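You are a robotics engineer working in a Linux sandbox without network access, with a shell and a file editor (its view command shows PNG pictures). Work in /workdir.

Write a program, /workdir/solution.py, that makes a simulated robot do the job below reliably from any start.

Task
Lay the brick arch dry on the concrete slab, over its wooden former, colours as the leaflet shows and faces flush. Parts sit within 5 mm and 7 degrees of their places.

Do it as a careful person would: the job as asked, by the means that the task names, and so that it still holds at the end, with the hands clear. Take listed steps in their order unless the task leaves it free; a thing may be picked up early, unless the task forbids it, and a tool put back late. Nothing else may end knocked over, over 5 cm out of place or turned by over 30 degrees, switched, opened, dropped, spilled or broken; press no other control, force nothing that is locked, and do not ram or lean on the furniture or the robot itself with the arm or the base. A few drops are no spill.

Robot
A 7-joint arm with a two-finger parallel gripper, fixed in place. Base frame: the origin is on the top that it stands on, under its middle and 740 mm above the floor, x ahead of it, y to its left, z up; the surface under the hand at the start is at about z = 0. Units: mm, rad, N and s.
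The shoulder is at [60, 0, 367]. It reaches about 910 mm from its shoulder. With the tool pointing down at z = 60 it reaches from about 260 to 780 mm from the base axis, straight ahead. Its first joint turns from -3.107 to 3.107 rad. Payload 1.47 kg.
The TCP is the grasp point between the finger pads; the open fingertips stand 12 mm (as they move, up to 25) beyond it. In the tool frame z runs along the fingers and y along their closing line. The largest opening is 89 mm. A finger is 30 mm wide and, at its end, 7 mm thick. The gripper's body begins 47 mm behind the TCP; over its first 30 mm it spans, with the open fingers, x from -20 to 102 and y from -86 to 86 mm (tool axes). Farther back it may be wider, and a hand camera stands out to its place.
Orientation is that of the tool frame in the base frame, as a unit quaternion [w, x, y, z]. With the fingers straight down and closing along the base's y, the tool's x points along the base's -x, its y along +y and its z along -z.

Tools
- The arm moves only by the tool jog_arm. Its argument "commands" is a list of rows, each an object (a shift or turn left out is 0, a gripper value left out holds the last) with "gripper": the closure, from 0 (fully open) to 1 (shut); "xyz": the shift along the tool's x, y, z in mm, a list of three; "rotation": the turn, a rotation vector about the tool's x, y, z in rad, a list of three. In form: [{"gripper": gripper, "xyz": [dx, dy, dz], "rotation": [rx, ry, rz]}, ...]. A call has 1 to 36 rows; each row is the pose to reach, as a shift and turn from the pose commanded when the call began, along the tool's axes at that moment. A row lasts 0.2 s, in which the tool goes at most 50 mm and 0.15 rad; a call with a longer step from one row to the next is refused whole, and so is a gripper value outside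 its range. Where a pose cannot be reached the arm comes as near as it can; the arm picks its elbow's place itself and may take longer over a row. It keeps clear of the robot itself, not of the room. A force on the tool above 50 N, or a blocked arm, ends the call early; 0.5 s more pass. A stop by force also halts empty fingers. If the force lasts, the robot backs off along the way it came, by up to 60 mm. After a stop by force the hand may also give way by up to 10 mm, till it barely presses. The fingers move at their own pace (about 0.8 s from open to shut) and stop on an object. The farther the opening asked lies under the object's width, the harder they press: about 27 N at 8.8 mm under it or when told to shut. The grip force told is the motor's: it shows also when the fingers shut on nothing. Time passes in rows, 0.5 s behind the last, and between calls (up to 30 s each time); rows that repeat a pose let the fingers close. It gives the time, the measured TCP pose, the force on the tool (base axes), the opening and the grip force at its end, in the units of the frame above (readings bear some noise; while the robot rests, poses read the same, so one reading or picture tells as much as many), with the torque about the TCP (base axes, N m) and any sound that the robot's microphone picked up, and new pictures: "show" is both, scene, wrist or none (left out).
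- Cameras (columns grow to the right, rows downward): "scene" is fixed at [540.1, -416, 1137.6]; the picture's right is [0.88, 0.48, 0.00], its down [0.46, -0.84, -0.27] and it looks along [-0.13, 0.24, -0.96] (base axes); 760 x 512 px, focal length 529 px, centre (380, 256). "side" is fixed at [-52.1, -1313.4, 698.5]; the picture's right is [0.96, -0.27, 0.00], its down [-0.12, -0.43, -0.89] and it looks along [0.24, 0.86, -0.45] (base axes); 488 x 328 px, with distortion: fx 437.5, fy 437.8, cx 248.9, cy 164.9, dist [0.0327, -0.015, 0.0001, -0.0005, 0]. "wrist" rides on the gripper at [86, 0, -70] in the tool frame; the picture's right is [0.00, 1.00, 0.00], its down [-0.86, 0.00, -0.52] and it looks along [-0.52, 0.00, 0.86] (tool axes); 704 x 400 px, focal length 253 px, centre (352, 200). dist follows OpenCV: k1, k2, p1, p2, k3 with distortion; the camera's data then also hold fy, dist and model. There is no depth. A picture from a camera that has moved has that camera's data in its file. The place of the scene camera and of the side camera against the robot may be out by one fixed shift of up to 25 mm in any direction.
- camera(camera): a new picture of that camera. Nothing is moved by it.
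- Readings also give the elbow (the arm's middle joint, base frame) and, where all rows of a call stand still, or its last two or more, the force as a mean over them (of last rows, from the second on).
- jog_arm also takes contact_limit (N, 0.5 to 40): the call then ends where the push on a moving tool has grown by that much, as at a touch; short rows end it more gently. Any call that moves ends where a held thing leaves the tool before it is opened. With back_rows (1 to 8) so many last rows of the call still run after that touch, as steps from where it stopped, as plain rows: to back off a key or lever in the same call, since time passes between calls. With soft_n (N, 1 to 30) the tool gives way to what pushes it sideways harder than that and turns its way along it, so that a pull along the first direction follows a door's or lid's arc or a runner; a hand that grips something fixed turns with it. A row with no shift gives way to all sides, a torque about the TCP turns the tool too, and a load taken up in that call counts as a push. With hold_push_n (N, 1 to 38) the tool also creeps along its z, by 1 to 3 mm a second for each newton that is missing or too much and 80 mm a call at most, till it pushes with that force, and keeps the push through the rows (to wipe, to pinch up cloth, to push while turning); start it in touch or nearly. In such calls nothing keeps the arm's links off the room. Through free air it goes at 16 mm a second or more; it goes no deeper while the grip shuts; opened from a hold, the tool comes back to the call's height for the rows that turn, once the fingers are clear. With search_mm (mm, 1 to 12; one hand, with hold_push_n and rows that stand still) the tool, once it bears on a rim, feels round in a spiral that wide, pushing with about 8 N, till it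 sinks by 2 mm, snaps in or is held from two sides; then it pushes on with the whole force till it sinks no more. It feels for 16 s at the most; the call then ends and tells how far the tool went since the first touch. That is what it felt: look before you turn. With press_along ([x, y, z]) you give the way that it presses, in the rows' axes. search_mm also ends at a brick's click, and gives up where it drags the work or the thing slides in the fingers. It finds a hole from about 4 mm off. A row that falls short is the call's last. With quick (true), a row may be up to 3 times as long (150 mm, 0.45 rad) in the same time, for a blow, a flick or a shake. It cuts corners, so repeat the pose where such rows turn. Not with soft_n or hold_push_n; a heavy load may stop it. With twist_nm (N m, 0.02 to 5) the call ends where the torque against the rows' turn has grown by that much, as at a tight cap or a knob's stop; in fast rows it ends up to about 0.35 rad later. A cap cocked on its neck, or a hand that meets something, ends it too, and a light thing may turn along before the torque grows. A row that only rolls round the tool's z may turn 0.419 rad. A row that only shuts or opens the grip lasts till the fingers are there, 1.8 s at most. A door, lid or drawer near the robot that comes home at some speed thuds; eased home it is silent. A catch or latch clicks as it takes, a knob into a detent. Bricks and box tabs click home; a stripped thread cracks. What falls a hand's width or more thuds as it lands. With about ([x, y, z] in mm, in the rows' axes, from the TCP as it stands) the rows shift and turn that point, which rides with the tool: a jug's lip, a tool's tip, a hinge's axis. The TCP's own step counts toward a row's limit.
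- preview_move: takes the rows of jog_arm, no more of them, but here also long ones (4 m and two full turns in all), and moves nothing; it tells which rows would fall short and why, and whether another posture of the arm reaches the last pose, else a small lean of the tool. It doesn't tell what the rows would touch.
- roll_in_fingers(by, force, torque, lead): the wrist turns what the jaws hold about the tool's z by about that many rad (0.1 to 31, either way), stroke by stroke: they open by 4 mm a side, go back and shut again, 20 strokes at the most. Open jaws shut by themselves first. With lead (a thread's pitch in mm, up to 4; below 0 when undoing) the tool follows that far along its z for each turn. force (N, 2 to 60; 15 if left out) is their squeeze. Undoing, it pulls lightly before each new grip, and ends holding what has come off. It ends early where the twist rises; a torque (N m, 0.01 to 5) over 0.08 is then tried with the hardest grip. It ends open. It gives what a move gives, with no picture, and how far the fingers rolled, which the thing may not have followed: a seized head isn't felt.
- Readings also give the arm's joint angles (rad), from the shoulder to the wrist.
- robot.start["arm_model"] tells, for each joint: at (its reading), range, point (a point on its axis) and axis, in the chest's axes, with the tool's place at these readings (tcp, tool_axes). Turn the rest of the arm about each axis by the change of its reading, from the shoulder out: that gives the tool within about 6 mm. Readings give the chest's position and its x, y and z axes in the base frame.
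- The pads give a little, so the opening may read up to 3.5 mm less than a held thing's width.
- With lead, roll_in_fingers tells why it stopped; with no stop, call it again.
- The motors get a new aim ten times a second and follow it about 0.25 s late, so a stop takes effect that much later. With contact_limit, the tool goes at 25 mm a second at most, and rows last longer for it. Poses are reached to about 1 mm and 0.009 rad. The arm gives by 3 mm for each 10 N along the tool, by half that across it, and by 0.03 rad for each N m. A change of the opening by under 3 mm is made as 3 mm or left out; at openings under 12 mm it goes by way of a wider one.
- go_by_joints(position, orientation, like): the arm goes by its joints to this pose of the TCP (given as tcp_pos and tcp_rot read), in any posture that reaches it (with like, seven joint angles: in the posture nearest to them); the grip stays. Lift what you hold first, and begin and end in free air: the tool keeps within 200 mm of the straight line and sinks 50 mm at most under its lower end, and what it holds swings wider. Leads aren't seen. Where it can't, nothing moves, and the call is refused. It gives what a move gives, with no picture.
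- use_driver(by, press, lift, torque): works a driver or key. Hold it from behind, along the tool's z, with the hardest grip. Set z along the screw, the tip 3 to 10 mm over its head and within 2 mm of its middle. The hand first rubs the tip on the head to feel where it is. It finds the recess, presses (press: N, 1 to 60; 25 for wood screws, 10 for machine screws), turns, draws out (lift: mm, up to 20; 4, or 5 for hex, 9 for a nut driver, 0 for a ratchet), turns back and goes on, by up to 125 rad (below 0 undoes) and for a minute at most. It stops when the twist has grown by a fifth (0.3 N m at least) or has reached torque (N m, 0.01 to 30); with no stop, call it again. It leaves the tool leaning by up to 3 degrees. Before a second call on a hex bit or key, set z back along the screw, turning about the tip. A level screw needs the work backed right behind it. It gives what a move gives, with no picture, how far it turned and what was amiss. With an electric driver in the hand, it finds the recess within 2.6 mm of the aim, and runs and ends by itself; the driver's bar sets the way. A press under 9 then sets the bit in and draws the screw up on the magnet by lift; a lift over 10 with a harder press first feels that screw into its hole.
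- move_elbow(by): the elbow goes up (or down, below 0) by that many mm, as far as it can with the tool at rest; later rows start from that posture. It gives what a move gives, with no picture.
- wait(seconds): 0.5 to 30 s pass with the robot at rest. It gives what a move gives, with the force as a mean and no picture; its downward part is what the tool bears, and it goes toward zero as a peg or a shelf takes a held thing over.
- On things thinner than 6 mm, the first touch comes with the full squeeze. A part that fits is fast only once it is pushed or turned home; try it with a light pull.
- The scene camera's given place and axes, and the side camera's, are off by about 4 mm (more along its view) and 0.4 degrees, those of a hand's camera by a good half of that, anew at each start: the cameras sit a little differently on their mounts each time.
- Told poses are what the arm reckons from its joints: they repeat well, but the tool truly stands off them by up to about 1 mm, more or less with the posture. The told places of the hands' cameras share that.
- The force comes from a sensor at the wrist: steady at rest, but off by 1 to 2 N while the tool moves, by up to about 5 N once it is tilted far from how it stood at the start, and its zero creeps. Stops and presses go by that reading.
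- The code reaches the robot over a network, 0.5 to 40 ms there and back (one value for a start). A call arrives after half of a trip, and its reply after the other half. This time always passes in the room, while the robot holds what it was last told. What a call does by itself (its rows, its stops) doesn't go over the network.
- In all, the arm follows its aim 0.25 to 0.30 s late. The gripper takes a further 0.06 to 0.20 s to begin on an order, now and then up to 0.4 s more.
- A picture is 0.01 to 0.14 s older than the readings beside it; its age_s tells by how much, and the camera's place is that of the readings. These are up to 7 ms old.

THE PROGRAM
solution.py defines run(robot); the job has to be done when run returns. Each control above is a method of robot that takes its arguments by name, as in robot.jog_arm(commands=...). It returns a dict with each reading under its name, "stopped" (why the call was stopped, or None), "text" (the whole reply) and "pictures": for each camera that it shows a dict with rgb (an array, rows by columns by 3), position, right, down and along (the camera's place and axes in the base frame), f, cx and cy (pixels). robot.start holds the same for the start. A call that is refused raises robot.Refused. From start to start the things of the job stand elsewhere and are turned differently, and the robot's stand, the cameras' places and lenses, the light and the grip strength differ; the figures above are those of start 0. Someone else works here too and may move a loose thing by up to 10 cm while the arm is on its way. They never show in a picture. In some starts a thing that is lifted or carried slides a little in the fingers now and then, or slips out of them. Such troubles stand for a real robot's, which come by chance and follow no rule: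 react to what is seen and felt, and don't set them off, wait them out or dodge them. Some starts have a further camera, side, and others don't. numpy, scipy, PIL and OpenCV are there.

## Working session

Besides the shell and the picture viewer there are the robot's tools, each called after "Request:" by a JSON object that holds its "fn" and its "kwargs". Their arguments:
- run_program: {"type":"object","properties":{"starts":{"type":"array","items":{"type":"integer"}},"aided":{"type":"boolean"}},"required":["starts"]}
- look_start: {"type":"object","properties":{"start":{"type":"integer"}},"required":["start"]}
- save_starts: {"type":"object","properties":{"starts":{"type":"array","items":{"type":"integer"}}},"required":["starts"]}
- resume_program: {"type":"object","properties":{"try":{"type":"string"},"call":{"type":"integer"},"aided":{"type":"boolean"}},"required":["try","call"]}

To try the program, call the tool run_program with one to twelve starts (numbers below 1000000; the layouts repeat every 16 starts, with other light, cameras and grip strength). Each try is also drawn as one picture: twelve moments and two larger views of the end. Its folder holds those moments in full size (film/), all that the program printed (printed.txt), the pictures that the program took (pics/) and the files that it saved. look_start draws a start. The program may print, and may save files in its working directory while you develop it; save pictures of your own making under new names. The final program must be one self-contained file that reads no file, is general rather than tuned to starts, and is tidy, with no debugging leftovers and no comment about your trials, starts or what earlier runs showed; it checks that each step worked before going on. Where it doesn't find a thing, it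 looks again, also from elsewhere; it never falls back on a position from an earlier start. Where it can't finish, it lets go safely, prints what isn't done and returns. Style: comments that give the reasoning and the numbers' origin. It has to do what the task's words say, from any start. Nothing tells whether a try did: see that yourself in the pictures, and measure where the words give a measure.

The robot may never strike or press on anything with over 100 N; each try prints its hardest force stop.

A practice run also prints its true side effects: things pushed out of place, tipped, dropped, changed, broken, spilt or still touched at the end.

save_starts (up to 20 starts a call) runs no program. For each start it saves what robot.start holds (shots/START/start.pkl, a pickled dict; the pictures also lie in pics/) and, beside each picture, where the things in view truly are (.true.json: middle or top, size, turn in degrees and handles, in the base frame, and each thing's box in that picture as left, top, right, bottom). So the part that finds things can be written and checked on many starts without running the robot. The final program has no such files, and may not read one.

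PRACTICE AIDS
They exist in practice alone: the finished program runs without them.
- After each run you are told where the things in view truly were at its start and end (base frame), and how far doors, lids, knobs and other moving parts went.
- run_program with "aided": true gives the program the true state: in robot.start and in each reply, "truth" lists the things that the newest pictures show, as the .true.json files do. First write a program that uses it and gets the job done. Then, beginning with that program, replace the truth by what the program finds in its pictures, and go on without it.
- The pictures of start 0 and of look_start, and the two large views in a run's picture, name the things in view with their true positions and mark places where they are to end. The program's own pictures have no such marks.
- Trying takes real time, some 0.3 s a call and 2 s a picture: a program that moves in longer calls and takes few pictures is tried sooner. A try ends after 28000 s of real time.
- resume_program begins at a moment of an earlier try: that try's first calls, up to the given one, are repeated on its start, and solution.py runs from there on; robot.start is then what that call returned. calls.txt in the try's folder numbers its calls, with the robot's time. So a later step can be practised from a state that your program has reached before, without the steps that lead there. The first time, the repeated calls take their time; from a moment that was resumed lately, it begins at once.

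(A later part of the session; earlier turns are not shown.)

```bash
cd /workdir && cat src/p6_site.py
```

```text
# ---------------------------------------------------------------------------------------------
# Knowing where everything is
# ---------------------------------------------------------------------------------------------

class Trouble(Exception):
    """The job cannot go on."""


class Site:
    """What is known of the table and of all on it, kept up to date from the wrist camera."""

    def __init__(self, arm):
        self.arm = arm
        self.balance = self.table = self.wall = self.slab = None
        self.correction = np.eye(4)
        self.fixtures = [STAND, COLUMN]
        self.parts = []
        self.seats = arch_seats(np.eye(4))
        self.held = None        # its pose is in the tool frame
        self.arch_in_doubt = False
        self.queried = []       # parts of the arch that have looked wrong since it last grew

    @property
    def in_hand(self):
        return self.held.at(self.arm.tool @ self.held.T)

    @property
    def visible(self):
        return self.fixtures + self.parts + ([self.in_hand] if self.held else [])

    @property
    def obstacles(self):
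        return [self.wall] + self.fixtures + self.parts

    def floor(self, points):
        """The height of the table or the slab under the points."""
        if self.slab is None:
            return np.zeros(len(points))
        local = place(inverse(self.slab.T), points)
        return self.slab.T[2, 3] * (abs(local[:, :2]) < SLAB.corners.max(0)[:2]).all(1)

    def on_slab(self, thing):
        return self.floor(thing.centre[None])[0] > 0

    def same_side(self, a, b):
        """Whether two things lie toward the same end of the slab."""
        return np.prod(place(inverse(self.slab.T), [a.centre, b.centre])[:, 0]) > 0

    def settled(self, thing):
        """The thing set flat on the table; None if it leans or lies on something else."""
        flat = thing.settled()
        distance, angle = thing.error_to(flat.T)
        return flat if distance < 3 and angle < 0.07 else None

    def missing(self):
        """One seat for each part that is known neither on the table nor in the hand."""
        seats = list(self.seats)
        for part in self.parts + [self.held] * bool(self.held):
            taken = next((seat for seat in seats if seat.suits(part)), None)
            seats = [seat for seat in seats if seat is not taken]
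        return seats

    def lacks(self, part):
        return any(seat.suits(part) for seat in self.missing())

    def forget(self, part):
        print(f"The {part} is no longer where it was on the",
              "slab." if self.on_slab(part) else "table.")
        self.parts.remove(part)

    def filling(self, seat):
        """The part that sits well in this seat, if any."""
        return next((part for part in self.parts
                     if seat.suits(part) and (part.error_to(seat.T) < GOOD_FIT).all()), None)

    # Getting about

    def go_over(self, goal, onward=()):
        """Move the hand to above the goal; False unless it can go on there and to the poses after.

        The arm picks its posture as it rises, so the swing is planned anew after each rise.
        """
        arm, cramped = self.arm, False
        if abs(arm.wanted - arm.opening) > 3 and not self.held:
            arm.grip(arm.wanted)
        for _ in range(12):
            way = route(arm.aim, arm.joints, goal, arm.opening, self.held, self.obstacles,
                        self.table)
            if way and way[0] is arm.aim:
                return (all(arm.swing(joints) for joints in way[1])
                        and (not onward or arm.can_follow([goal, *onward])))
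            if cramped and not way or way and not arm.line(way[0], 40):
                break
            if not way:
                cramped = True
                self.withdraw()
        log('  NO ROUTE', goal[:3, 3])  #DEV
        return False

    def go_to(self, goal, onward=()):
        return self.go_over(goal, onward) and self.arm.line(goal, 40)

    def withdraw(self):
        """Get the hand out of a tight place, gently and by the roomiest way."""
        arm, obstacles = self.arm, Obstacles(self.obstacles)
        back = -arm.aim[:3, 2]
        ways = [unit(Z + share * back) for share in (0, 0.5, 1, 3, 100)]

        def room(way):
            tools = [shifted(arm.aim, way * distance) for distance in (8, 20, 35, 60)]
            gaps = [obstacles.hand_gap(T, arm.opening) for T in tools]
            if self.held:
                gaps += [obstacles.gap(place(T @ self.held.T, self.held.kind.skin)) for T in tools]
            return np.minimum(gaps, 10).sum() + 5 * way[2]

        arm.line(shifted(arm.aim, 60 * max(ways, key=room)), contact_limit=20)

    # Taking pictures

    def views_of(self, pictures):
        return [View(p, self.balance, self.correction, p["opening"]) for p in pictures]

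    def look(self):
        return self.views_of([self.arm.picture()])[0]

    def pictures_from(self, poses):
        """Pictures from those poses that are in reach and well clear; failing all, from here."""
        obstacles = Obstacles(self.obstacles)
        return [self.arm.picture() for T in poses
                if min(obstacles.hand_gap(T, FULL_OPENING), obstacles.arm_gap(T)) > 25
                and self.go_to(T)] or [self.arm.picture()]

    def tour(self, offset=0.0):
        """Pictures of the whole table: a near ring looking inward, a far ring looking down.

        From 480 mm the hand passes above the leaflet, and a brick is still some 30 pixels wide.
        """
        poses = []
        for radius, lean in ((270, 0.15), (610, 0.5)):
            ring = [aimed_at(place(pose(SHOULDER * [1, 1, 0], Z * b), X * radius), 480, b, lean)
                    for b in np.arange(120, -121, -5) * DEG + offset]
            ring = [T for T in ring if self.wall.distance(T[:3, 3]) > 150
                    and inside_table(self.table, T[:3, 3]) > -30]
            poses = poses[::-1] + thinned(ring, len(ring) // 6 + 2)
        return self.pictures_from(poses)

    def round_about(self, point, height, slants=None):
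        """Pictures of one spot with the TCP that high, at these headings and leans of the hand.

        If none are given: from both sides and from beyond it, as seen from the robot.
        """
        bearing = np.arctan2(point[1], point[0] - SHOULDER[0])
        slants = slants or [(bearing + heading, lean) for heading, lean in (
            (1.5, 0.05), (1.5, 0.8), (0, 0.05), (0, 0.7), (-1.5, 0.8), (-1.5, 0.05))]
        trials = [[aimed_at(point, d, *slant) for d in range(200, 900, 10)] for slant in slants]
        return self.pictures_from([next(T for T in poses if T[2, 3] > height) for poses in trials])

    # Finding things

    def find_table(self, pictures, views_of):
        hues_seen = [hue for hue in (table_hue(picture["rgb"]) for picture in pictures) if hue]
        if not hues_seen:
            raise Trouble("the table is not to be seen")
        self.balance = np.median(hues_seen, 0)
        views = views_of(pictures)
        self.table = table_outline(views)
        self.wall = wall_behind(self.table)
        return views

    def survey(self):
        """Find the leaflet, the slab and the parts, and fit the camera's mount to them."""
        self.find_table([self.arm.robot.start["pictures"]["scene"]],
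                        lambda pictures: [View(pictures[0], self.balance)])
        # Until all is known the hand stays well above the leaflet's top, the highest thing here.
        up, upright = raised(self.arm.aim, 370)
        if self.arm.line(up) and upright is not None:
            self.arm.swing(upright)
        pictures = []
        for offset in (0, 12 * DEG, -12 * DEG):
            pictures += self.tour(offset)
            views = self.find_table(pictures, self.views_of)
            leaflet = search(views, self.fixtures, self.table, [LEAFLET], GREY, self.floor,
                             [GREY, BEIGE, RED])
            slab = search(views, self.fixtures + leaflet, self.table, [SLAB], GREY, self.floor)
            if slab and leaflet:
                break
        else:
            raise Trouble("the slab and the leaflet were not both found")
        slab, leaflet = slab[0], leaflet[0]
        self.fixtures += [leaflet, slab]
        views += self.views_of(self.round_about(slab.centre, 310))
        slab.T = fit_lengthwise(slab, X, views, [leaflet]).T
        self.correction = calibrate(views, [slab], self.fixtures, self.correction)
        self.slab, self.seats = slab, arch_seats(slab.T)
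        leaflet.T = fit_lengthwise(leaflet, Y, views, [slab]).T
        log('slab', slab.T[:3, 3], turn_of(slab.T), 'mount', self.correction[:3, 3], turn_of(self.correction) * 1000, len(views), 'leaflet', leaflet.centre, edge_match(leaflet, views, [slab]))  #DEV
        self.find_parts(views)
        # From the slab alone, a camera that sits 3 mm high can hardly be told from a slab that
        # lies 3 mm low. The parts that rest on the table, at z = 0, settle which it is.
        flat = [part for part in self.parts if self.settled(part)]
        for part in flat:
            part.T = part.settled().T
        self.correction = calibrate(views, [slab, *flat], self.visible, self.correction)
        self.seats = arch_seats(slab.T)
        log('slab2', slab.T[:3, 3], turn_of(slab.T), 'mount', self.correction[:3, 3], turn_of(self.correction) * 1000, [round(p.centre[2] - p.settled().centre[2], 1) for p in flat])  #DEV

    def find_parts(self, views, near=None):
        """Search pictures for the missing parts; near a given spot also for ones that lean.

        The former, which is the first sort, is too large to be made out in one close picture.
        """
        def wanted():
            return [seat.kind for seat in self.missing()
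                    if seat.colour == colour and seat.kind in family]

        def add(kinds):
            self.parts += search(views, self.visible, self.table,
                                 [kind for kind in family if kind in kinds], colour, self.floor,
                                 most=len(kinds))

        for colour, family in SORTS[len(views) == 1:]:
            if wanted():
                add(wanted())
            for kind in family:     # one too many of a kind was taken for the wrong one
                alike, seats = ([t for t in things if t.kind is kind and t.colour == colour]
                                for things in (self.parts, self.seats))
                if wanted() and len(alike) > len(seats):
                    self.parts.remove(min(alike, key=lambda p: edge_match(p, views, self.visible)))
                    add(wanted()[:1])
            for kind in wanted() if near is not None else []:
                self.parts += search_anyhow(views, self.visible, self.table, [kind], colour, near)
        log('found', len(self.parts), 'missing', *map(str, self.missing()))  #DEV

    def refit(self, part, views, guesses=()):
        """The part as the pictures show it near its known pose, and how well that matches."""
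        flat = self.settled(part)
        others = [thing for thing in (*self.visible, *guesses) if thing is not part]
        restraint = UNTURNED if part.kind is FORMER and len(views) == 1 else 1

        def fit_from(T):
            spread, axes = ((NEAR_FLAT, None) if flat else
                            (NEARBY * restraint, T @ pose(part.kind.centre)))
            fitted = fit_edges(part.at(T), views, others, spread, axes, reaches=(5, 3, 2, 1.5, 1))
            return fitted, merit(fitted, views, others)

        start = (flat or part).T
        fitted, match = fit_from(start)
        if match < 0.75:        # it may have been knocked farther than one fit reaches
            nudges = itertools.product((-8, 0, 8), (-8, 0, 8), (-0.2, 0, 0.2))
            centred = shifted(start, -part.centre)
            trials = [fit_from(pose(part.centre + (x, y, 0), Z * turn) @ centred)
                      for x, y, turn in nudges]
            best = max(trials, key=lambda trial: trial[1])
            fitted, match = best if best[1] > match + 0.1 else (fitted, match)
        log('  refit', str(part), fitted.centre, 'moved', fitted.centre - part.centre, fitted.error_to(part.T)[1] / DEG, 'match', match, bool(flat))  #DEV
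        return fitted, match

    def remeasure(self, part, view):
        """Take a part's pose from a close picture; if it does not show there, forget it."""
        seen, match = self.refit(part, [view])
        part.T = seen.T
        if match < 0.6:
            self.forget(part)
            self.arch_in_doubt |= self.on_slab(part)
            if not self.on_slab(part):
                self.find_parts([view])
        self.update(view)

    def review(self, views):
        """Forget the loose parts where the pictures show bare table; doubt the arch likewise."""
        for part in list(self.parts):
            share = colour_shares(part, views, self.visible)
            wrong = share @ wrongness([part.colour])
            if self.on_slab(part) and wrong > 0.5 and part not in self.queried:
                log('  doubt', str(part), part.centre, share)  #DEV
                self.queried.append(part)
                self.arch_in_doubt = True
            elif not self.on_slab(part) and share[TABLE] > 0.15:
                log('  gone', str(part), part.centre, share)  #DEV
                self.forget(part)

    def update(self, view):
        """Take in what one picture shows to have moved."""
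        count = len(self.parts)
        self.review([view])
        if len(self.parts) < count:
            self.find_parts([view])

    def inspect_arch(self):
        """Measure all that stands on the slab anew, from its far face, its ends and above."""
        face = self.slab.T[:3, 1] * np.sign(self.slab.T[:3, 1] @ (self.slab.centre - SHOULDER))
        facing = np.arctan2(face[1], face[0])
        slants = [(facing + heading, lean) for heading, lean in (
            (1.3, 0.0), (0.6, -0.3), (0, 0.6), (0, -0.3), (-0.6, -0.3), (-1.3, 0.0))]
        views = self.views_of(self.round_about(place(self.slab.T, Z * 110), 330, slants))
        self.check_arch(views)

    def check_arch(self, views):
        """Bring what is known of the parts on the slab in line with these pictures.

        A part that is there but not known makes those behind it look wrong. So the missing ones
        are sought first, and none is given up before all have been judged.
        """
        for view in views:
            view.camera = inverse(self.drift(view)) @ view.camera
        self.find_at_arch(views)
        verdicts = [(part, self.judged(part, views)) for part in self.parts if self.on_slab(part)]
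        count = len(self.parts)
        for part, seen in verdicts:
            if seen:
                part.T = seen.T
            else:
                self.forget(part)
        self.review(views)
        if len(self.parts) < count:
            self.find_at_arch(views)
        log('  ARCH', [[round(v, 1) for v in min((p.error_to(s.T) / [1, DEG] for p in self.parts if s.suits(p)), key=sum, default=[99])] for s in self.seats])  #DEV
        self.arch_in_doubt = False

    def judged(self, part, views):
        """A part on the slab as the pictures show it; None if they show that it is not there.

        Of a brick in the arch only one face shows, which fixes it poorly. So it is first fitted
        as if it could only slide on its bed. From this far, shifts under 2 mm may be mere noise.
        """
        others = [thing for thing in self.visible if thing is not part]
        if colour_shares(part, views, others).sum() < 0.7:      # it is hidden
            return part
        spread = ON_BED if part.kind in (STRAIGHT, FORMER) else ON_FLANK
        slid = fit_edges(part, views, others, spread, part.T @ pose(part.kind.centre),
                         reaches=(5, 3, 2, 1.5, 1))
        match = merit(slid, views, others)
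        if match < 0.75:
            seen, free_match = self.refit(part, views)
            if free_match > max(match + 0.15, 0.72):
                return seen
        if match > 0.6:
            return slid if (slid.error_to(part.T) > (2, 2 * DEG)).any() else part
        return None

    def find_at_arch(self, views):
        """Search for the missing parts, first in the empty seats, where one may hide another."""
        guesses = [Thing(seat.kind, seat.colour, seat.T) for seat in self.seats
                   if self.lacks(seat) and not overlaps(seat, self.parts)]
        guesses = [guess for guess in guesses
                   if colour_shares(guess, views, self.visible)[guess.colour] > 0.4]
        for guess in guesses:
            seen, match = self.refit(guess, views, guesses)
            if match > 0.72 and self.lacks(seen) and not overlaps(seen, self.parts):
                self.parts.append(seen)
        if self.missing():
            self.find_parts(views, self.slab.centre)

    def recover(self, near, offset):
        """Look for the missing parts round a spot, and failing that all over the table."""
        near = near * [1, 1, 0]
        for take in (lambda: self.round_about(near, 310), lambda: self.tour(offset)):
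            if self.missing():
                views = self.views_of(take())
                self.review(views)
                self.find_parts(views, near)

    def survey_again(self):
        """Trust nothing that is known of the parts: find them afresh in new pictures."""
        views = self.views_of(self.tour())
        loose = [part for part in self.parts if not self.on_slab(part)]
        self.parts = [part for part in self.parts if part not in loose]
        self.find_parts(views)
        for part in loose:
            if self.lacks(part) and not self.settled(part):
                self.recover(part.centre, 0)
        self.arch_in_doubt = True

    # Measuring at close range

    def drift(self, view):
        """The small shift by which this picture shows the slab and the former off their poses.

        It takes out the arm's own error near the seat. Without a plain sight of both it is nil.
        """
        former = self.filling(self.seats[0])
        guide = Thing(SLAB_WITH_FORMER, GREY, self.slab.T)
        others = [thing for thing in self.visible if thing not in (former, self.slab)]
        fitted = fit_edges(guide, [view], others, DRIFT, reaches=(2.5, 1.5, 1, 1))
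        log('  drift', place(inverse(guide.T), fitted.T[:3, 3]), turn_of(inverse(guide.T) @ fitted.T) * 1000, edge_match(fitted, [view], others))  #DEV
        plain = former and edge_match(fitted, [view], others) > 0.8
        return fitted.T @ inverse(guide.T) if plain else np.eye(4)

    def fit_held(self, view):
        """The held part's pose in the tool frame as a picture shows it, and how well it matches."""
        expected, pads = self.held.at(view.tool @ self.held.T), view.tool @ pose(Z * 6)

        def slipped(slips):
            return np.array([pads @ pose([x, 0, z], Y * turn * DEG) @ inverse(pads) @ expected.T
                             for x, z, turn in slips])

        def fit_from(T, reach, spread=IN_FINGERS):
            part = fit_edges(expected.at(T), [view], self.parts, spread, pads,
                             reaches=(reach, 3, 2, 1.5, 1))
            return merit(part, [view], self.parts), part

        def proof(match, part):
            """A pose that hides most of its edges fits the rest easily, so their number counts."""
            return match * len(view.edges(part, self.parts, 2)[0]) ** 0.5

        # Of the former little but the round crown shows, so it takes more to prove that it turned.
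        restraint, margin = (UNTURNED, 0.12) if expected.kind is FORMER else (1, 0.03)
        first, trials = fit_from(expected.T, 6, IN_FINGERS * restraint), []
        if first[0] < 0.92:     # the two edges of a face seen nearly edge-on are easily mixed up
            trials += [fit_from(T, 3) for T in slipped(3 * np.vstack([np.eye(3), -np.eye(3)]))]
        match, near = max([first, *trials], key=lambda trial: trial[0])
        if match < 0.8:         # it lies in deep shade, or it has slid or turned far
            slips = np.mgrid[-24:25:4, -12:45:4, -48:49:6].reshape(3, -1).T     # all over the pads
            poses, to_beat = slipped(slips), proof(match + 0.05, near)
            scores = Evidence([view], [expected.colour], []).score(expected.kind, poses, 12)
            for turn in (48, 6) * 12:       # the best distinct ones, every other one barely turned
                k = np.where(abs(slips[:, 2]) <= turn, scores, -np.inf).argmax()
                scores[(abs(slips - slips[k]) <= (4, 4, 6)).all(1)] = -np.inf
                trial = fit_from(poses[k], 6)
                if proof(*trial) > to_beat and not overlaps(trial[1], self.parts):
                    trials.append(trial)
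        best = max(trials, key=lambda trial: trial[0], default=first)
        match, part = best if best[0] > first[0] + margin else first
        return part.at(inverse(view.tool) @ part.T), match

    def measure_held(self, view):
        """Measure, in free air, how the part sits in the fingers; False if that does not show."""
        held, match = self.fit_held(view)
        log('  held', held.centre - self.held.centre, turn_of(held.T @ inverse(self.held.T)) / DEG, 'match', match)  #DEV
        if match > 0.5:
            self.held = held
        return match > 0.5

    def merit_held(self, held, view):
        """How well a picture bears out this pose in the fingers."""
        return merit(held.at(view.tool @ held.T), [view], self.parts)

    def has_slid(self, view):
        """Whether another pose in the fingers now fits the picture clearly better, or none does.

        Near the seat the neighbours' edges may mislead a fit, so small changes are not taken up.
        """
        before = self.merit_held(self.held, view)
        held, match = self.fit_held(view)
        log('  slid?', held.error_to(self.held.T) / [1, DEG], 'match', match, before)  #DEV
        if (held.error_to(self.held.T) > [1.5, 2 * DEG]).any() and match > max(before + 0.12, 0.5):
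            self.held = held
            return True
        return max(before, match) < 0.4
```

```bash
cd /workdir && cat src/p3_vision.py
```

```text
# ---------------------------------------------------------------------------------------------
# Seeing
# ---------------------------------------------------------------------------------------------

def hues(rgb):
    """Log ratios red / green and green / blue, which shade hardly changes, and the green."""
    smooth = cv2.GaussianBlur(rgb.astype(np.float32), (0, 0), 0.8)
    red, green, blue = np.moveaxis(np.log(smooth + 6), 2, 0)
    return red - green, green - blue, smooth[..., 1]


def table_hue(rgb):
    """The hues of the blue-green table, which serve as a white balance; None if little shows."""
    warm, yellow, green = hues(rgb)
    table = (warm < -0.08) & (yellow < 0.3) & (green > 30)      # no part has more green than red
    return (np.median(warm[table]), np.median(yellow[table])) if table.mean() > 0.08 else None


def wrongness(colours):
    """How much each colour counts against a thing of these colours; shaded beige may look grey."""
    against = 1.0 - np.isin(np.arange(UNSEEN), colours)
    against[GREY] *= 0.3 if BEIGE in colours else 1
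    return against


class View:
    """One picture, with each pixel sorted by its colour."""

    def __init__(self, picture, balance, correction=np.eye(4), opening=None):
        self.rgb = picture["rgb"].astype(np.float32)
        self.told = frame(picture["position"], picture["right"], picture["down"], picture["along"])
        self.camera = self.told @ correction
        self.tool = self.told @ inverse(MOUNT)
        self.focal, self.middle = picture["f"], np.array([picture["cx"], picture["cy"]]) - 0.5
        self.size = np.array(self.rgb.shape[1::-1])
        # Against the table, red lies at (0.95, 0.25), beige and wood at (0.53, 0.28), and stone,
        # concrete and metal at (0.45, 0). The borders are drawn about halfway between, and
        # slanted, because shade may be bluish and then lowers both hues by up to 0.2.
        warm, yellow, _ = hues(picture["rgb"])
        warm, yellow = warm - balance[0], yellow - balance[1]
        borders = [(warm < 0.23 + 0.6 * np.minimum(yellow, 0)) & (yellow < 0.2),
                   warm > 0.65 + 0.3 * yellow, yellow > 0.3 * warm - 0.03]
        self.colours = np.select(borders, [TABLE, RED, BEIGE], GREY).astype(np.uint8)
        self.hand = []
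        if opening is not None:
            self.size[1] -= 22      # the gripper's body may show along the lower edge
            self.colours[self.size[1]:] = UNSEEN
            self.hand = [Thing(Kind("fingers", hand_at(self.tool, opening).kind.solids[:4]), GREY,
                               hand_at(self.tool, opening).T)]

    @property
    def eye(self):
        return self.camera[:3, 3]

    def project(self, points):
        """Pixel positions and depths."""
        local = (points - self.eye) @ self.camera[:3, :3]
        depth = local[..., 2]
        return local[..., :2] * (self.focal / np.maximum(depth, 5))[..., None] + self.middle, depth

    def shows(self, points, margin=0):
        pixels, depth = self.project(points)
        return ((pixels >= margin) & (pixels <= self.size - 1 - margin)).all(-1) & (depth > 25)

    def sample(self, image, points):
        """The image's values where the points appear; 0 outside the picture."""
        u, v = np.clip(np.rint(self.project(points)[0]), 0, self.size - 1).astype(int).T
        return image[v, u] * self.shows(points)

    def cover(self, corners, mask=None):
        """Add the patch that a convex set of corners covers to a mask."""
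        mask = np.zeros(self.colours.shape, np.uint8) if mask is None else mask
        depth = self.project(corners)[1] - 15
        if (depth < 0).any() and (depth > 0).any():     # cut off what lies behind the lens
            a, b = corners[depth > 0, None], corners[depth < 0]
            share = depth[depth > 0, None] / (depth[depth > 0, None] - depth[depth < 0])
            corners = np.vstack([a[:, 0], (a + (b - a) * share[..., None]).reshape(-1, 3)])
        if (depth > 0).any():
            hull = cv2.convexHull(np.rint(self.project(corners)[0] * 8).astype(np.int32))
            cv2.fillConvexPoly(mask, hull, 1, shift=3)
        return mask

    def outline(self, things, grow=0):
        """The pixels that these things cover, grown (or shrunk) by so many pixels."""
        mask = np.zeros(self.colours.shape, np.uint8)
        for thing in things:
            for solid in thing.kind.body:
                self.cover(place(thing.T, solid.corners), mask)
        change = cv2.dilate if grow > 0 else cv2.erode
        return change(mask, np.ones((2 * abs(grow) + 1,) * 2, np.uint8)) > 0

    def evidence(self, colours, known, table=None):
        """+1 for pixels of these colours, down to -1 for others, 0 for those that tell nothing."""
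        against = wrongness(colours)
        weight = np.r_[(against == 0) - against, 0].astype(np.float32)[self.colours]
        weight[self.outline(self.hand, 7)] = 0
        weight[self.outline([t for t in known if t.colour in colours or t.kind is LEAFLET], 3)] = 0
        # A known thing of another colour may hide what is sought, or be hidden by it.
        weight[self.outline([t for t in known if t.kind is not SLAB], 2) & (weight < 0)] = 0
        if table is not None:       # the ground beyond the table has the bricks' colours
            weight[self.cover(table) == 0] = 0
        return weight

    def in_line_with(self, thing, others):
        """Those of the others that are near enough to the line of sight to hide some of it."""
        sight = thing.centre - self.eye
        others = [other for other in others if other.T is not thing.T]
        centres = np.reshape([other.centre for other in others], (-1, 3)) - self.eye
        share = np.clip(centres @ sight / (sight @ sight), 0, 1)
        miss = np.linalg.norm(centres - share[:, None] * sight, axis=1) - share * thing.kind.radius
        return [other for other, by in zip(others, miss) if by < other.kind.extent]

    def edges(self, thing, others, reach):
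        """Look for a thing's visible edges within about reach pixels of where they should be.

        For points along them: the point, the pixels it moves across the edge for each mm,
        the pixels by which the edge was found off, the contrast there, and whether the point
        is on the thing's outline.
        """
        eye = place(inverse(thing.T), self.eye)
        ends, outer = [*thing.kind.lines], [False] * len(thing.kind.lines)
        for solid in thing.kind.solids:
            a, b, f, g = solid.edges.T
            sight = unit(eye - (solid.corners[a] + solid.corners[b]) / 2)
            facing = np.sort([(sight * solid.normals[k]).sum(1) for k in (f, g)], 0)
            # A blunt edge does not show, and one beside a face that is seen nearly edge-on
            # could be mistaken for its neighbour.
            rim = (facing[0] <= 0) & (facing[1] > 0)
            plain = rim | (facing[0] > 0.12) & ((solid.normals[f] * solid.normals[g]).sum(1) < 0.7)
            ends += zip(solid.corners[a[plain]], solid.corners[b[plain]])
            outer += list(rim[plain])
        points, tangents, which = [np.zeros((0, 3))], [], []
        for k, (a, b) in enumerate(place(thing.T, ends)):
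            length = np.linalg.norm(np.subtract(*self.project(np.array([a, b]))[0]))
            shares = np.linspace(0, 1, int(min(length, 900) / 3) + 1)[1:-1, None]
            points.append(a + (b - a) * shares)
            tangents += [unit(b - a)] * len(shares)
            which += [k] * len(shares)
        points = np.vstack(points)
        seen = self.shows(points, 5) & ~thing.hides(self.eye, points, -0.2)
        local = place(inverse(thing.T), points)
        seen &= sum(solid.distance(local) < 0.1 for solid in thing.kind.body) < 2
        for other in [*self.hand, *self.in_line_with(thing, others)]:
            if seen.any():
                seen[seen] = ~other.hides(self.eye, points[seen], 2 if other in self.hand else -1)
        if not seen.any():
            return np.zeros((0, 3)), np.zeros((0, 3)), np.zeros(0), np.zeros(0), np.zeros(0, bool)
        points, tangents, which = points[seen], np.array(tangents)[seen], np.array(which)[seen]
        drawn = which < len(thing.kind.lines)

        pixels, depth = self.project(points)
        along = unit(self.project(points + tangents)[0] - pixels)
        across = along[:, ::-1] * [1, -1]
        steps = np.arange(-np.ceil(3 * reach) - 2, np.ceil(3 * reach) + 2.1, 0.5)
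        profile = 0
        for aside in (-1.2, 0, 1.2):
            at = ((pixels + aside * along)[:, None] + across[:, None] * steps[:, None])
            profile += cv2.remap(self.rgb, at.astype(np.float32), None, cv2.INTER_CUBIC,
                                 borderMode=cv2.BORDER_REPLICATE) / 3
        before, here, after, steps = profile[:, :-4], profile[:, 2:-2], profile[:, 4:], steps[2:-2]
        contrast = np.where(drawn[:, None], (before + after - 2 * here).sum(2).clip(0),
                            np.linalg.norm(after - before, axis=2))
        left, mid, right = contrast[:, :-2], contrast[:, 1:-1], contrast[:, 2:]
        peaks = np.sqrt(mid) * ((mid > left) & (mid >= right))
        best = (peaks * np.exp(-0.5 * (steps[1:-1] / reach) ** 2)).argmax(1)
        left, mid, right = (c[np.arange(len(best)), best] for c in (left, mid, right))
        vertex = 0.5 * (left - right) / np.minimum(left + right - 2 * mid, -1e-6)
        offset = steps[1:-1][best] + 0.5 * np.clip(vertex, -1, 1)
        slope = np.c_[self.focal * across, -((pixels - self.middle) * across).sum(1)]
        slope = slope / depth[:, None] @ self.camera[:3, :3].T
        return points, slope, offset, mid, np.array(outer)[which]


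def motion_rows(points, slope, axes):
    """How the edge points move across their edges with a shift and turn in the frame axes."""
    lever = np.cross(points - axes[:3, 3], slope)
    return np.c_[slope @ axes[:3, :3], lever @ axes[:3, :3]]


def solve(rows, offsets, contrast, reach, spread, so_far):
    """Least squares for a step, with stray and faint edges weighed down.

    spread is how far each unknown may be expected to go in all, so_far how far it has gone.
    """
    step = np.zeros(len(spread))
    trust = np.clip((contrast - 5) / 25, 0, 1)      # 5 levels are grain, 30 are a plain edge
    for width in (reach, reach / 2, reach / 3, reach / 3):
        weight = trust / (1 + ((offsets - rows @ step) / max(width, 0.4)) ** 2)
        step = np.linalg.solve((rows.T * weight) @ rows + np.diag(spread ** -2.0),
                               (rows.T * weight) @ offsets - so_far * spread ** -2.0)
    return step


# How far a pose may be off (mm along, then rad about three axes): flat on the table, or anyhow.
ON_TABLE = np.array([20, 20, 0.2, 0.001, 0.001, 0.5])
ANYHOW = np.array([20, 20, 20, 0.3, 0.3, 0.3])
# Seen again: a part anywhere, a part on the table, and the slab.
NEARBY = np.array([4, 4, 4, 0.06, 0.06, 0.06])
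NEAR_FLAT = np.array([20, 20, 0.3, 0.003, 0.003, 0.5])
DRIFT = np.array([0.7, 0.7, 0.4, 0.0007, 0.0007, 0.002])
# In its own axes: a brick in a pier, and a wedge in the ring.
ON_BED = np.array([3, 3, 0.4, 0.005, 0.005, 0.045])
ON_FLANK = np.array([0.4, 3, 3, 0.045, 0.005, 0.005])
# In the tool's axes: a part between the pads can only slide along them and turn on them.
IN_FINGERS = np.array([10, 1, 10, 0.01, 0.3, 0.01])
# Seen edge-on, the former's round crown tells next to nothing of a turn about its own axis, y.
UNTURNED = np.array([1, 1, 1, 1, 0.007, 1])


def fit_edges(thing, views, others, spread, axes=None, reaches=(3, 2, 1.5, 1, 1)):
    """The thing, moved till its edges lie on those in the pictures."""
    axes = pose(thing.centre) if axes is None else axes
    start, so_far = inverse(axes) @ thing.T, np.zeros(6)
    for reach in reaches:
        points, slope, offsets, contrast, _ = map(
            np.concatenate, zip(*(view.edges(thing, others, reach) for view in views)))
        rows = motion_rows(points, slope, shifted(axes, axes[:3, :3] @ so_far[:3]))
        so_far = so_far + solve(rows, offsets, contrast, reach, spread, so_far)
        thing = thing.at(axes @ pose(so_far[:3], so_far[3:]) @ start)
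    return thing


def edge_match(thing, views, others):
    """The share of a thing's visible edges that the pictures show within 1.3 pixels.

    An inner edge between two faces that are lit alike does not show, so it counts little.
    """
    _, _, offsets, contrast, outer = map(
        np.concatenate, zip(*(view.edges(thing, others, 2) for view in views)))
    found = (abs(offsets) < 1.3) & (contrast > 8)
    return found.sum() / (np.where(found | outer, 1, 0.4).sum() + 5)


def fit_lengthwise(thing, axis, views, others):
    """The best fit of a long thing, tried by steps along it, since its long edges fit anywhere."""
    trials = [fit_edges(thing.at(thing.T @ pose(axis * shift)), views, others, ON_TABLE,
                        reaches=(4, 2)) for shift in range(-40, 41, 10)]
    return max(trials, key=lambda trial: edge_match(trial, views, others))


def colour_shares(thing, views, others):
    """How much of each colour the pictures show where the thing should be in plain sight.

    A few points prove nothing, so the shares add up to 1 only where there are many.
    """
    counts = np.zeros(UNSEEN + 1)
    skin = place(thing.T, thing.kind.skin)
    for view in views:
        if view.shows(skin).any():
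            plain = view.outline([thing], -3) & ~view.outline(view.hand, 7)
            points = skin[view.sample(plain, skin) & ~thing.hides(view.eye, skin, -0.2)]
            for other in view.in_line_with(thing, others):
                points = points[~other.hides(view.eye, points, 3)]
            counts += np.bincount(view.sample(view.colours, points), minlength=UNSEEN + 1)
    return counts[:UNSEEN] / (counts[:UNSEEN].sum() + 2)


def merit(thing, views, others):
    """How well the pictures bear a pose out: its edge match, less its share of wrong colours.

    A right pose in plain sight comes to about 0.9, and one with only its long edges right to
    about 0.5. The thresholds that are used with this measure lie between the two.
    """
    share = colour_shares(thing, views, others)
    return edge_match(thing, views, others) - share @ wrongness([thing.colour])


# The slab is sought before the camera's mount is known, the leaflet only as an obstacle.
LEAST_MATCH = {SLAB: 0.55, LEAFLET: 0.1, FORMER: 0.55}


class Evidence:
    """How much of the right colour, less how much of a wrong one, a pose's outline holds.

    Sums along the picture's rows turn the sum over an outline into one along its rim.
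    """

    def __init__(self, views, colours, known, table=None):
        self.views = views
        self.weights = [view.evidence(colours, known, table) for view in views]
        self.sums = [np.pad(np.cumsum(w, 1), ((1, 1), (1, 0))) for w in self.weights]

    def about(self, thing, most=7):
        """The same evidence, from only those views that show most of the thing."""
        points = place(thing.T, thing.kind.skin[::5])
        worth = [abs(view.sample(weight, points)).mean() / np.linalg.norm(thing.centre - view.eye)
                 for view, weight in zip(self.views, self.weights)]
        best = [k for k in np.argsort(worth)[-most:] if worth[k] > 0.15 * max(worth)]
        few = copy.copy(self)
        few.views, few.weights, few.sums = ([items[k] for k in best]
                                            for items in (self.views, self.weights, self.sums))
        return few

    def votes(self, points):
        return sum(view.sample(w, points) for view, w in zip(self.views, self.weights))

    def score(self, kind, poses, samples=4):
        """In square mm, summed over the views, for each of many poses."""
        turns, origins = poses[:, :3, :3], poses[:, :3, 3]
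        centres = turns @ kind.centre + origins
        shares = ((np.arange(samples) + 0.5) / samples)[:, None]
        total = np.zeros(len(poses))
        for view, sums in zip(self.views, self.sums):
            inside = np.flatnonzero(view.shows(centres, -1.2 * kind.radius))
            if not len(inside):
                continue
            R, t = turns[inside], origins[inside, None]
            scale = (view.project(centres[inside])[1] / view.focal) ** 2
            for solid in kind.solids:
                a, b, f, g = solid.edges.T
                corners = (R.reshape(-1, 3) @ solid.corners.T).reshape(len(R), 3, -1)
                pixels = view.project(corners.transpose(0, 2, 1) + t)[0].astype(np.float32)
                front = (((view.eye - t) @ R)[:, 0] @ solid.normals.T > solid.offsets).astype(int)
                which, edge = np.nonzero(front[:, f] - front[:, g])
                start, end = pixels[which, a[edge]], pixels[which, b[edge]]
                at = np.rint(start[:, None] + (end - start)[:, None] * shares + [0.5, 1])
                u, v = np.clip(at, 0, np.array(sums.shape[::-1]) - 1).astype(int).T
                rim = (sums[v, u].mean(0) * (end - start)[:, 1]
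                       * (front[which, f[edge]] - front[which, g[edge]]))
                total[inside] += np.bincount(which, rim, len(inside)) * scale
        return total

    def climb(self, thing, steps, axes=None, rounds=7):
        """The pose nearby with the best score; steps are the first strides for six freedoms."""
        axes = pose(thing.centre) if axes is None else axes
        moves = np.array(list(itertools.product(*[(0, -s, s) if s else (0,) for s in steps])))
        samples = int(thing.kind.radius / 12) + 5
        for _ in range(rounds):
            nudges = np.tile(np.eye(4), (len(moves), 1, 1))
            nudges[:, :3, :3] = Rotation.from_rotvec(moves[:, 3:]).as_matrix()
            nudges[:, :3, 3] = moves[:, :3]
            poses = axes @ nudges @ inverse(axes) @ thing.T
            best = self.score(thing.kind, poses, samples).argmax()
            thing, axes = thing.at(poses[best]), axes @ nudges[best]
            moves = moves * (0.5 if best == 0 else 0.85)
        return thing

    def agreement(self, thing):
        """The share of the telling pixels within its outline that have its colour."""
        bare = Thing(Kind("", thing.kind.solids), thing.colour, thing.T)
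        inside = np.concatenate([weight[view.outline([bare], -2)]
                                 for view, weight in zip(self.views, self.weights)])
        return (inside > 0).sum() / (abs(inside).sum() + 10)


def search(views, known, table, kinds, colour, floor, colours=None, most=1):
    """Find things of these kinds and this colour that are not among the known ones.

    Every stance is tried at every heading wherever the pictures have the colour to spare. At
    the best place each stance is fitted by its edges, and the best match is taken if it is good.
    floor(points) gives the height of what a thing would rest on.
    """
    colours = colours or [colour]
    evidence = Evidence(views, colours, known, table)
    size = kinds[0].radius
    pitch, turn = (8, 15) if size < 80 else (15, 10)        # mm and degrees between trials
    grid = table_grid(table, pitch, 5)
    grid[:, 2] = floor(grid)
    trials = []
    for kind in kinds:
        for stance in kind.stances + kind.leanings:
            twofold = any(np.allclose((stance @ S)[2], stance[2]) for S in kind.symmetries[1:])
            headings = np.array([pose(turn=Z * a * DEG)
                                 for a in range(0, 180 if twofold else 360, turn)])
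            spots = grid
            for aside in (0 * X, 9 * X, -9 * X, 9 * Y, -9 * Y):
                spots = spots[evidence.votes(spots + place(stance, kind.centre) + aside) > 0]
            if len(spots):
                poses = np.tile(headings @ stance, (len(spots), 1, 1))
                poses[:, :3, 3] += np.repeat(spots, len(headings), 0)
                centres = np.repeat(spots[:, :2], len(headings), 0)
                scores = evidence.score(kind, poses, int(size / 25) + 2)
                trials.append((kind, poses, centres, scores))

    found = []
    for _ in range(2 * most + 4):
        tops = [scores.max() for *_, scores in trials]
        # In a single picture a whole thing covers about the square of its radius.
        if len(found) == most or max(tops, default=0) < 0.4 * size ** 2:
            break
        _, _, centres, scores = trials[np.argmax(tops)]
        spot = centres[scores.argmax()]
        guesses = []
        for kind, poses, centres, scores in trials:
            near = np.linalg.norm(centres - spot, axis=1) < 0.7 * size
            near &= scores > 0.6 * max(tops)
            poses, scores = poses[near], scores[near]
            while scores.any():     # the best pose for each heading that is truly another
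                best = poses[scores.argmax()]
                guesses.append((scores.max(), Thing(kind, colour, best)))
                for S in kind.symmetries:
                    scores[(poses[:, :3, :3] * (best @ S)[:3, :3]).sum((1, 2)) > 2.2] = 0
        guesses = [guess for _, guess in sorted(guesses, key=lambda pair: -pair[0])[:12]]
        thing = best_guess(guesses, evidence, known + found, ON_TABLE)
        if thing is not None:
            found.append(thing)
            evidence = Evidence(views, colours, known + found, table)
        for kind, poses, centres, scores in trials:
            gap = np.linalg.norm(centres - (spot if thing is None else thing.centre[:2]), axis=1)
            scores[gap < 0.8 * size] = 0
            again = (gap < 3 * size) & (scores > 0)
            if thing is not None and again.any():
                scores[again] = evidence.score(kind, poses[again])
    return found


def search_anyhow(views, known, table, kinds, colour, near):
    """Find one thing that leans or lies on something else, within 300 mm of a point.

    Its place is where most pictures have its colour to spare; there all turns are tried.
    """
    evidence = Evidence(views, [colour], known, table)
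    size = kinds[0].radius
    grid = table_grid(table, 12, 0)
    grid = grid[np.linalg.norm((grid - near)[:, :2], axis=1) < 300]
    grid = (grid + np.arange(15, 320, 12)[:, None, None] * Z).reshape(-1, 3)
    grid = grid[evidence.votes(grid) > 1]
    grid = grid[np.min([thing.distance(grid) for thing in known], 0) > 8]
    votes = sum(evidence.votes(grid + 9 * aside) for aside in (X, -X, Y, -Y, Z, -Z))
    turns = Rotation.random(1200, random_state=0).as_matrix()
    for _ in range(3):
        if votes.max(initial=0) < 10:
            break
        spot = grid[votes.argmax()]
        close = np.linalg.norm(grid - spot, axis=1) < size
        spot = grid[close & (votes > 0.75 * votes.max())].mean(0)
        votes[close] = 0
        guesses = []
        for kind in kinds:
            poses = np.tile(np.eye(4), (len(turns), 1, 1))
            poses[:, :3, :3], poses[:, :3, 3] = turns, spot - turns @ kind.centre
            guesses += [Thing(kind, colour, poses[k])
                        for k in np.argsort(-evidence.score(kind, poses))[:10]]
        thing = best_guess(guesses, evidence, known, ANYHOW)
        if thing:
            return [thing]
    return []


def best_guess(guesses, evidence, known, spread):
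    """The guess that fits best, once moved within the spread; None if even that fits badly."""
    size = guesses[0].kind.radius
    evidence = evidence.about(guesses[0])
    views = evidence.views
    steps = np.array([4, 4, 4, 5 / size, 5 / size, 5 / size]) * (spread >= ANYHOW)
    guesses = [evidence.climb(guess, steps) for guess in guesses]
    scores = np.array([evidence.score(guess.kind, guess.T[None], 12)[0] for guess in guesses])
    best = (0, 0, None)
    for k in np.argsort(-scores)[:6]:
        if views and scores[k] > 0.8 * scores.max():
            leans = 0.01 < abs(guesses[k].T[2, 1]) < 0.99       # then its tilt is only a guess
            fitted = fit_edges(guesses[k], views, known, ANYHOW if leans else spread)
            match = edge_match(fitted, views, known)
            worth = match * evidence.score(fitted.kind, fitted.T[None], 12)[0]
            if worth > best[0] and not overlaps(fitted, known):
                best = (worth, match, fitted)
    _, match, thing = best
    if DEBUG: log('guess', thing and (thing.kind.name, thing.colour, thing.centre.round(), thing.T[2, :3].round(2), evidence.agreement(thing).round(2)), round(match, 2), spread is ANYHOW)  #DEV
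    if match < LEAST_MATCH.get(guesses[0].kind, 0.68) or evidence.agreement(thing) < 0.85:
        return None
    return thing


def overlaps(thing, others):
    """Whether a thing would reach into the table or another, by more than a fit may be off."""
    points = place(thing.T, np.vstack([thing.kind.skin, thing.kind.centre]))
    return points[:, 2].min() < -5 or any(other.distance(points).min() < -7 for other in others
                                          if other.kind is not LEAFLET)


def table_outline(views):
    """The corners of the rectangle round the robot's foot and all that shows of the table's top."""
    axis = np.arange(-1200, 1200, 6.0)
    grid = np.array(np.meshgrid(axis, axis, [0.0])).reshape(3, -1).T
    seen = sum(view.sample((view.colours == TABLE) & ~view.outline(view.hand, 7), grid)
               for view in views) + (np.linalg.norm(grid, axis=1) < 125)
    solid = cv2.morphologyEx((seen > 0).reshape(len(axis), -1).astype(np.uint8), cv2.MORPH_OPEN,
                             np.ones((7, 7), np.uint8))
    _, labels, stats, _ = cv2.connectedComponentsWithStats(solid)
    areas = np.r_[0, stats[1:, cv2.CC_STAT_AREA]]
    top = grid[(areas > 0.02 * areas.max())[labels].ravel()]
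    return np.c_[cv2.boxPoints(cv2.minAreaRect(top[:, :2].astype(np.float32))), np.zeros(4)]


def inside_table(table, points):
    """How far the points lie within the table's edges."""
    sides = unit(np.roll(table, -1, 0) - table)
    reach = (np.asarray(points) - table.mean(0)) @ sides.T
    return (((table - table.mean(0)) @ sides.T).max(0) - reach).min(-1)


def table_grid(table, pitch, margin):
    x, y = (np.arange(table[:, k].min(), table[:, k].max(), pitch) for k in (0, 1))
    grid = np.array(np.meshgrid(x, y, [0.0])).reshape(3, -1).T
    return grid[inside_table(table, grid) > margin]


def wall_behind(table):
    """Posts stand along the long edge by the robot's foot: all beyond it counts as a wall."""
    sides = np.roll(table, -1, 0) - table
    outward = unit(np.roll(sides, 1, 0))
    distance = (outward * table).sum(1)
    rear = min(np.argsort(np.linalg.norm(sides, axis=1))[2:], key=distance.__getitem__)
    axes = frame(outward[rear] * distance[rear], outward[rear], np.cross(Z, outward[rear]), Z)
    return Thing(Kind("wall", [box(-15, 900, -1500, 1500, 0, 1500)]), GREY, axes)


def calibrate(views, things, others, correction):
    """Fit the camera's place on the hand together with things that rest on the table.

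    The mount is told to be off by some 2.5 mm and 0.004 rad, and the arm by up to 1 mm, which
    gives each view a little freedom of its own. Returns the correction; the things are moved.
    """
    spread = np.r_[[2.5] * 3, [0.004] * 3, np.tile([0.4] * 3 + [0.001] * 3, len(views)),
                   np.tile([20, 20, 0.7, 0.002, 0.002, 0.5], len(things))]
    so_far = np.r_[correction[:3, 3], turn_of(correction), np.zeros(len(spread) - 6)]
    axes = [pose(thing.centre) for thing in things]
    starts = [inverse(A) @ thing.T for A, thing in zip(axes, things)]
    for reach in (4, 3, 2, 1.5, 1, 1, None):
        mount, *shifts = [pose(v[:3], v[3:]) for v in so_far.reshape(-1, 6)]
        for view, own in zip(views, shifts):
            view.camera = view.told @ mount @ (own if reach else np.eye(4))
        for thing, A, start, shift in zip(things, axes, starts, shifts[len(views):]):
            thing.T = A @ shift @ start
        if reach is None:
            return mount
        found = []
        for (i, view), (k, thing) in itertools.product(enumerate(views), enumerate(things)):
            points, slope, offsets, contrast, _ = view.edges(thing, [*things, *others], reach)
            rows = np.zeros((len(points), len(spread) // 6, 6))
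            rows[:, 0] = rows[:, 1 + i] = -motion_rows(points, slope, view.camera)
            rows[:, 1 + len(views) + k] = motion_rows(points, slope, axes[k])
            found.append((rows.reshape(len(points), len(spread)), offsets, contrast))
        so_far = so_far + solve(*map(np.concatenate, zip(*found)), reach, spread, so_far)
```

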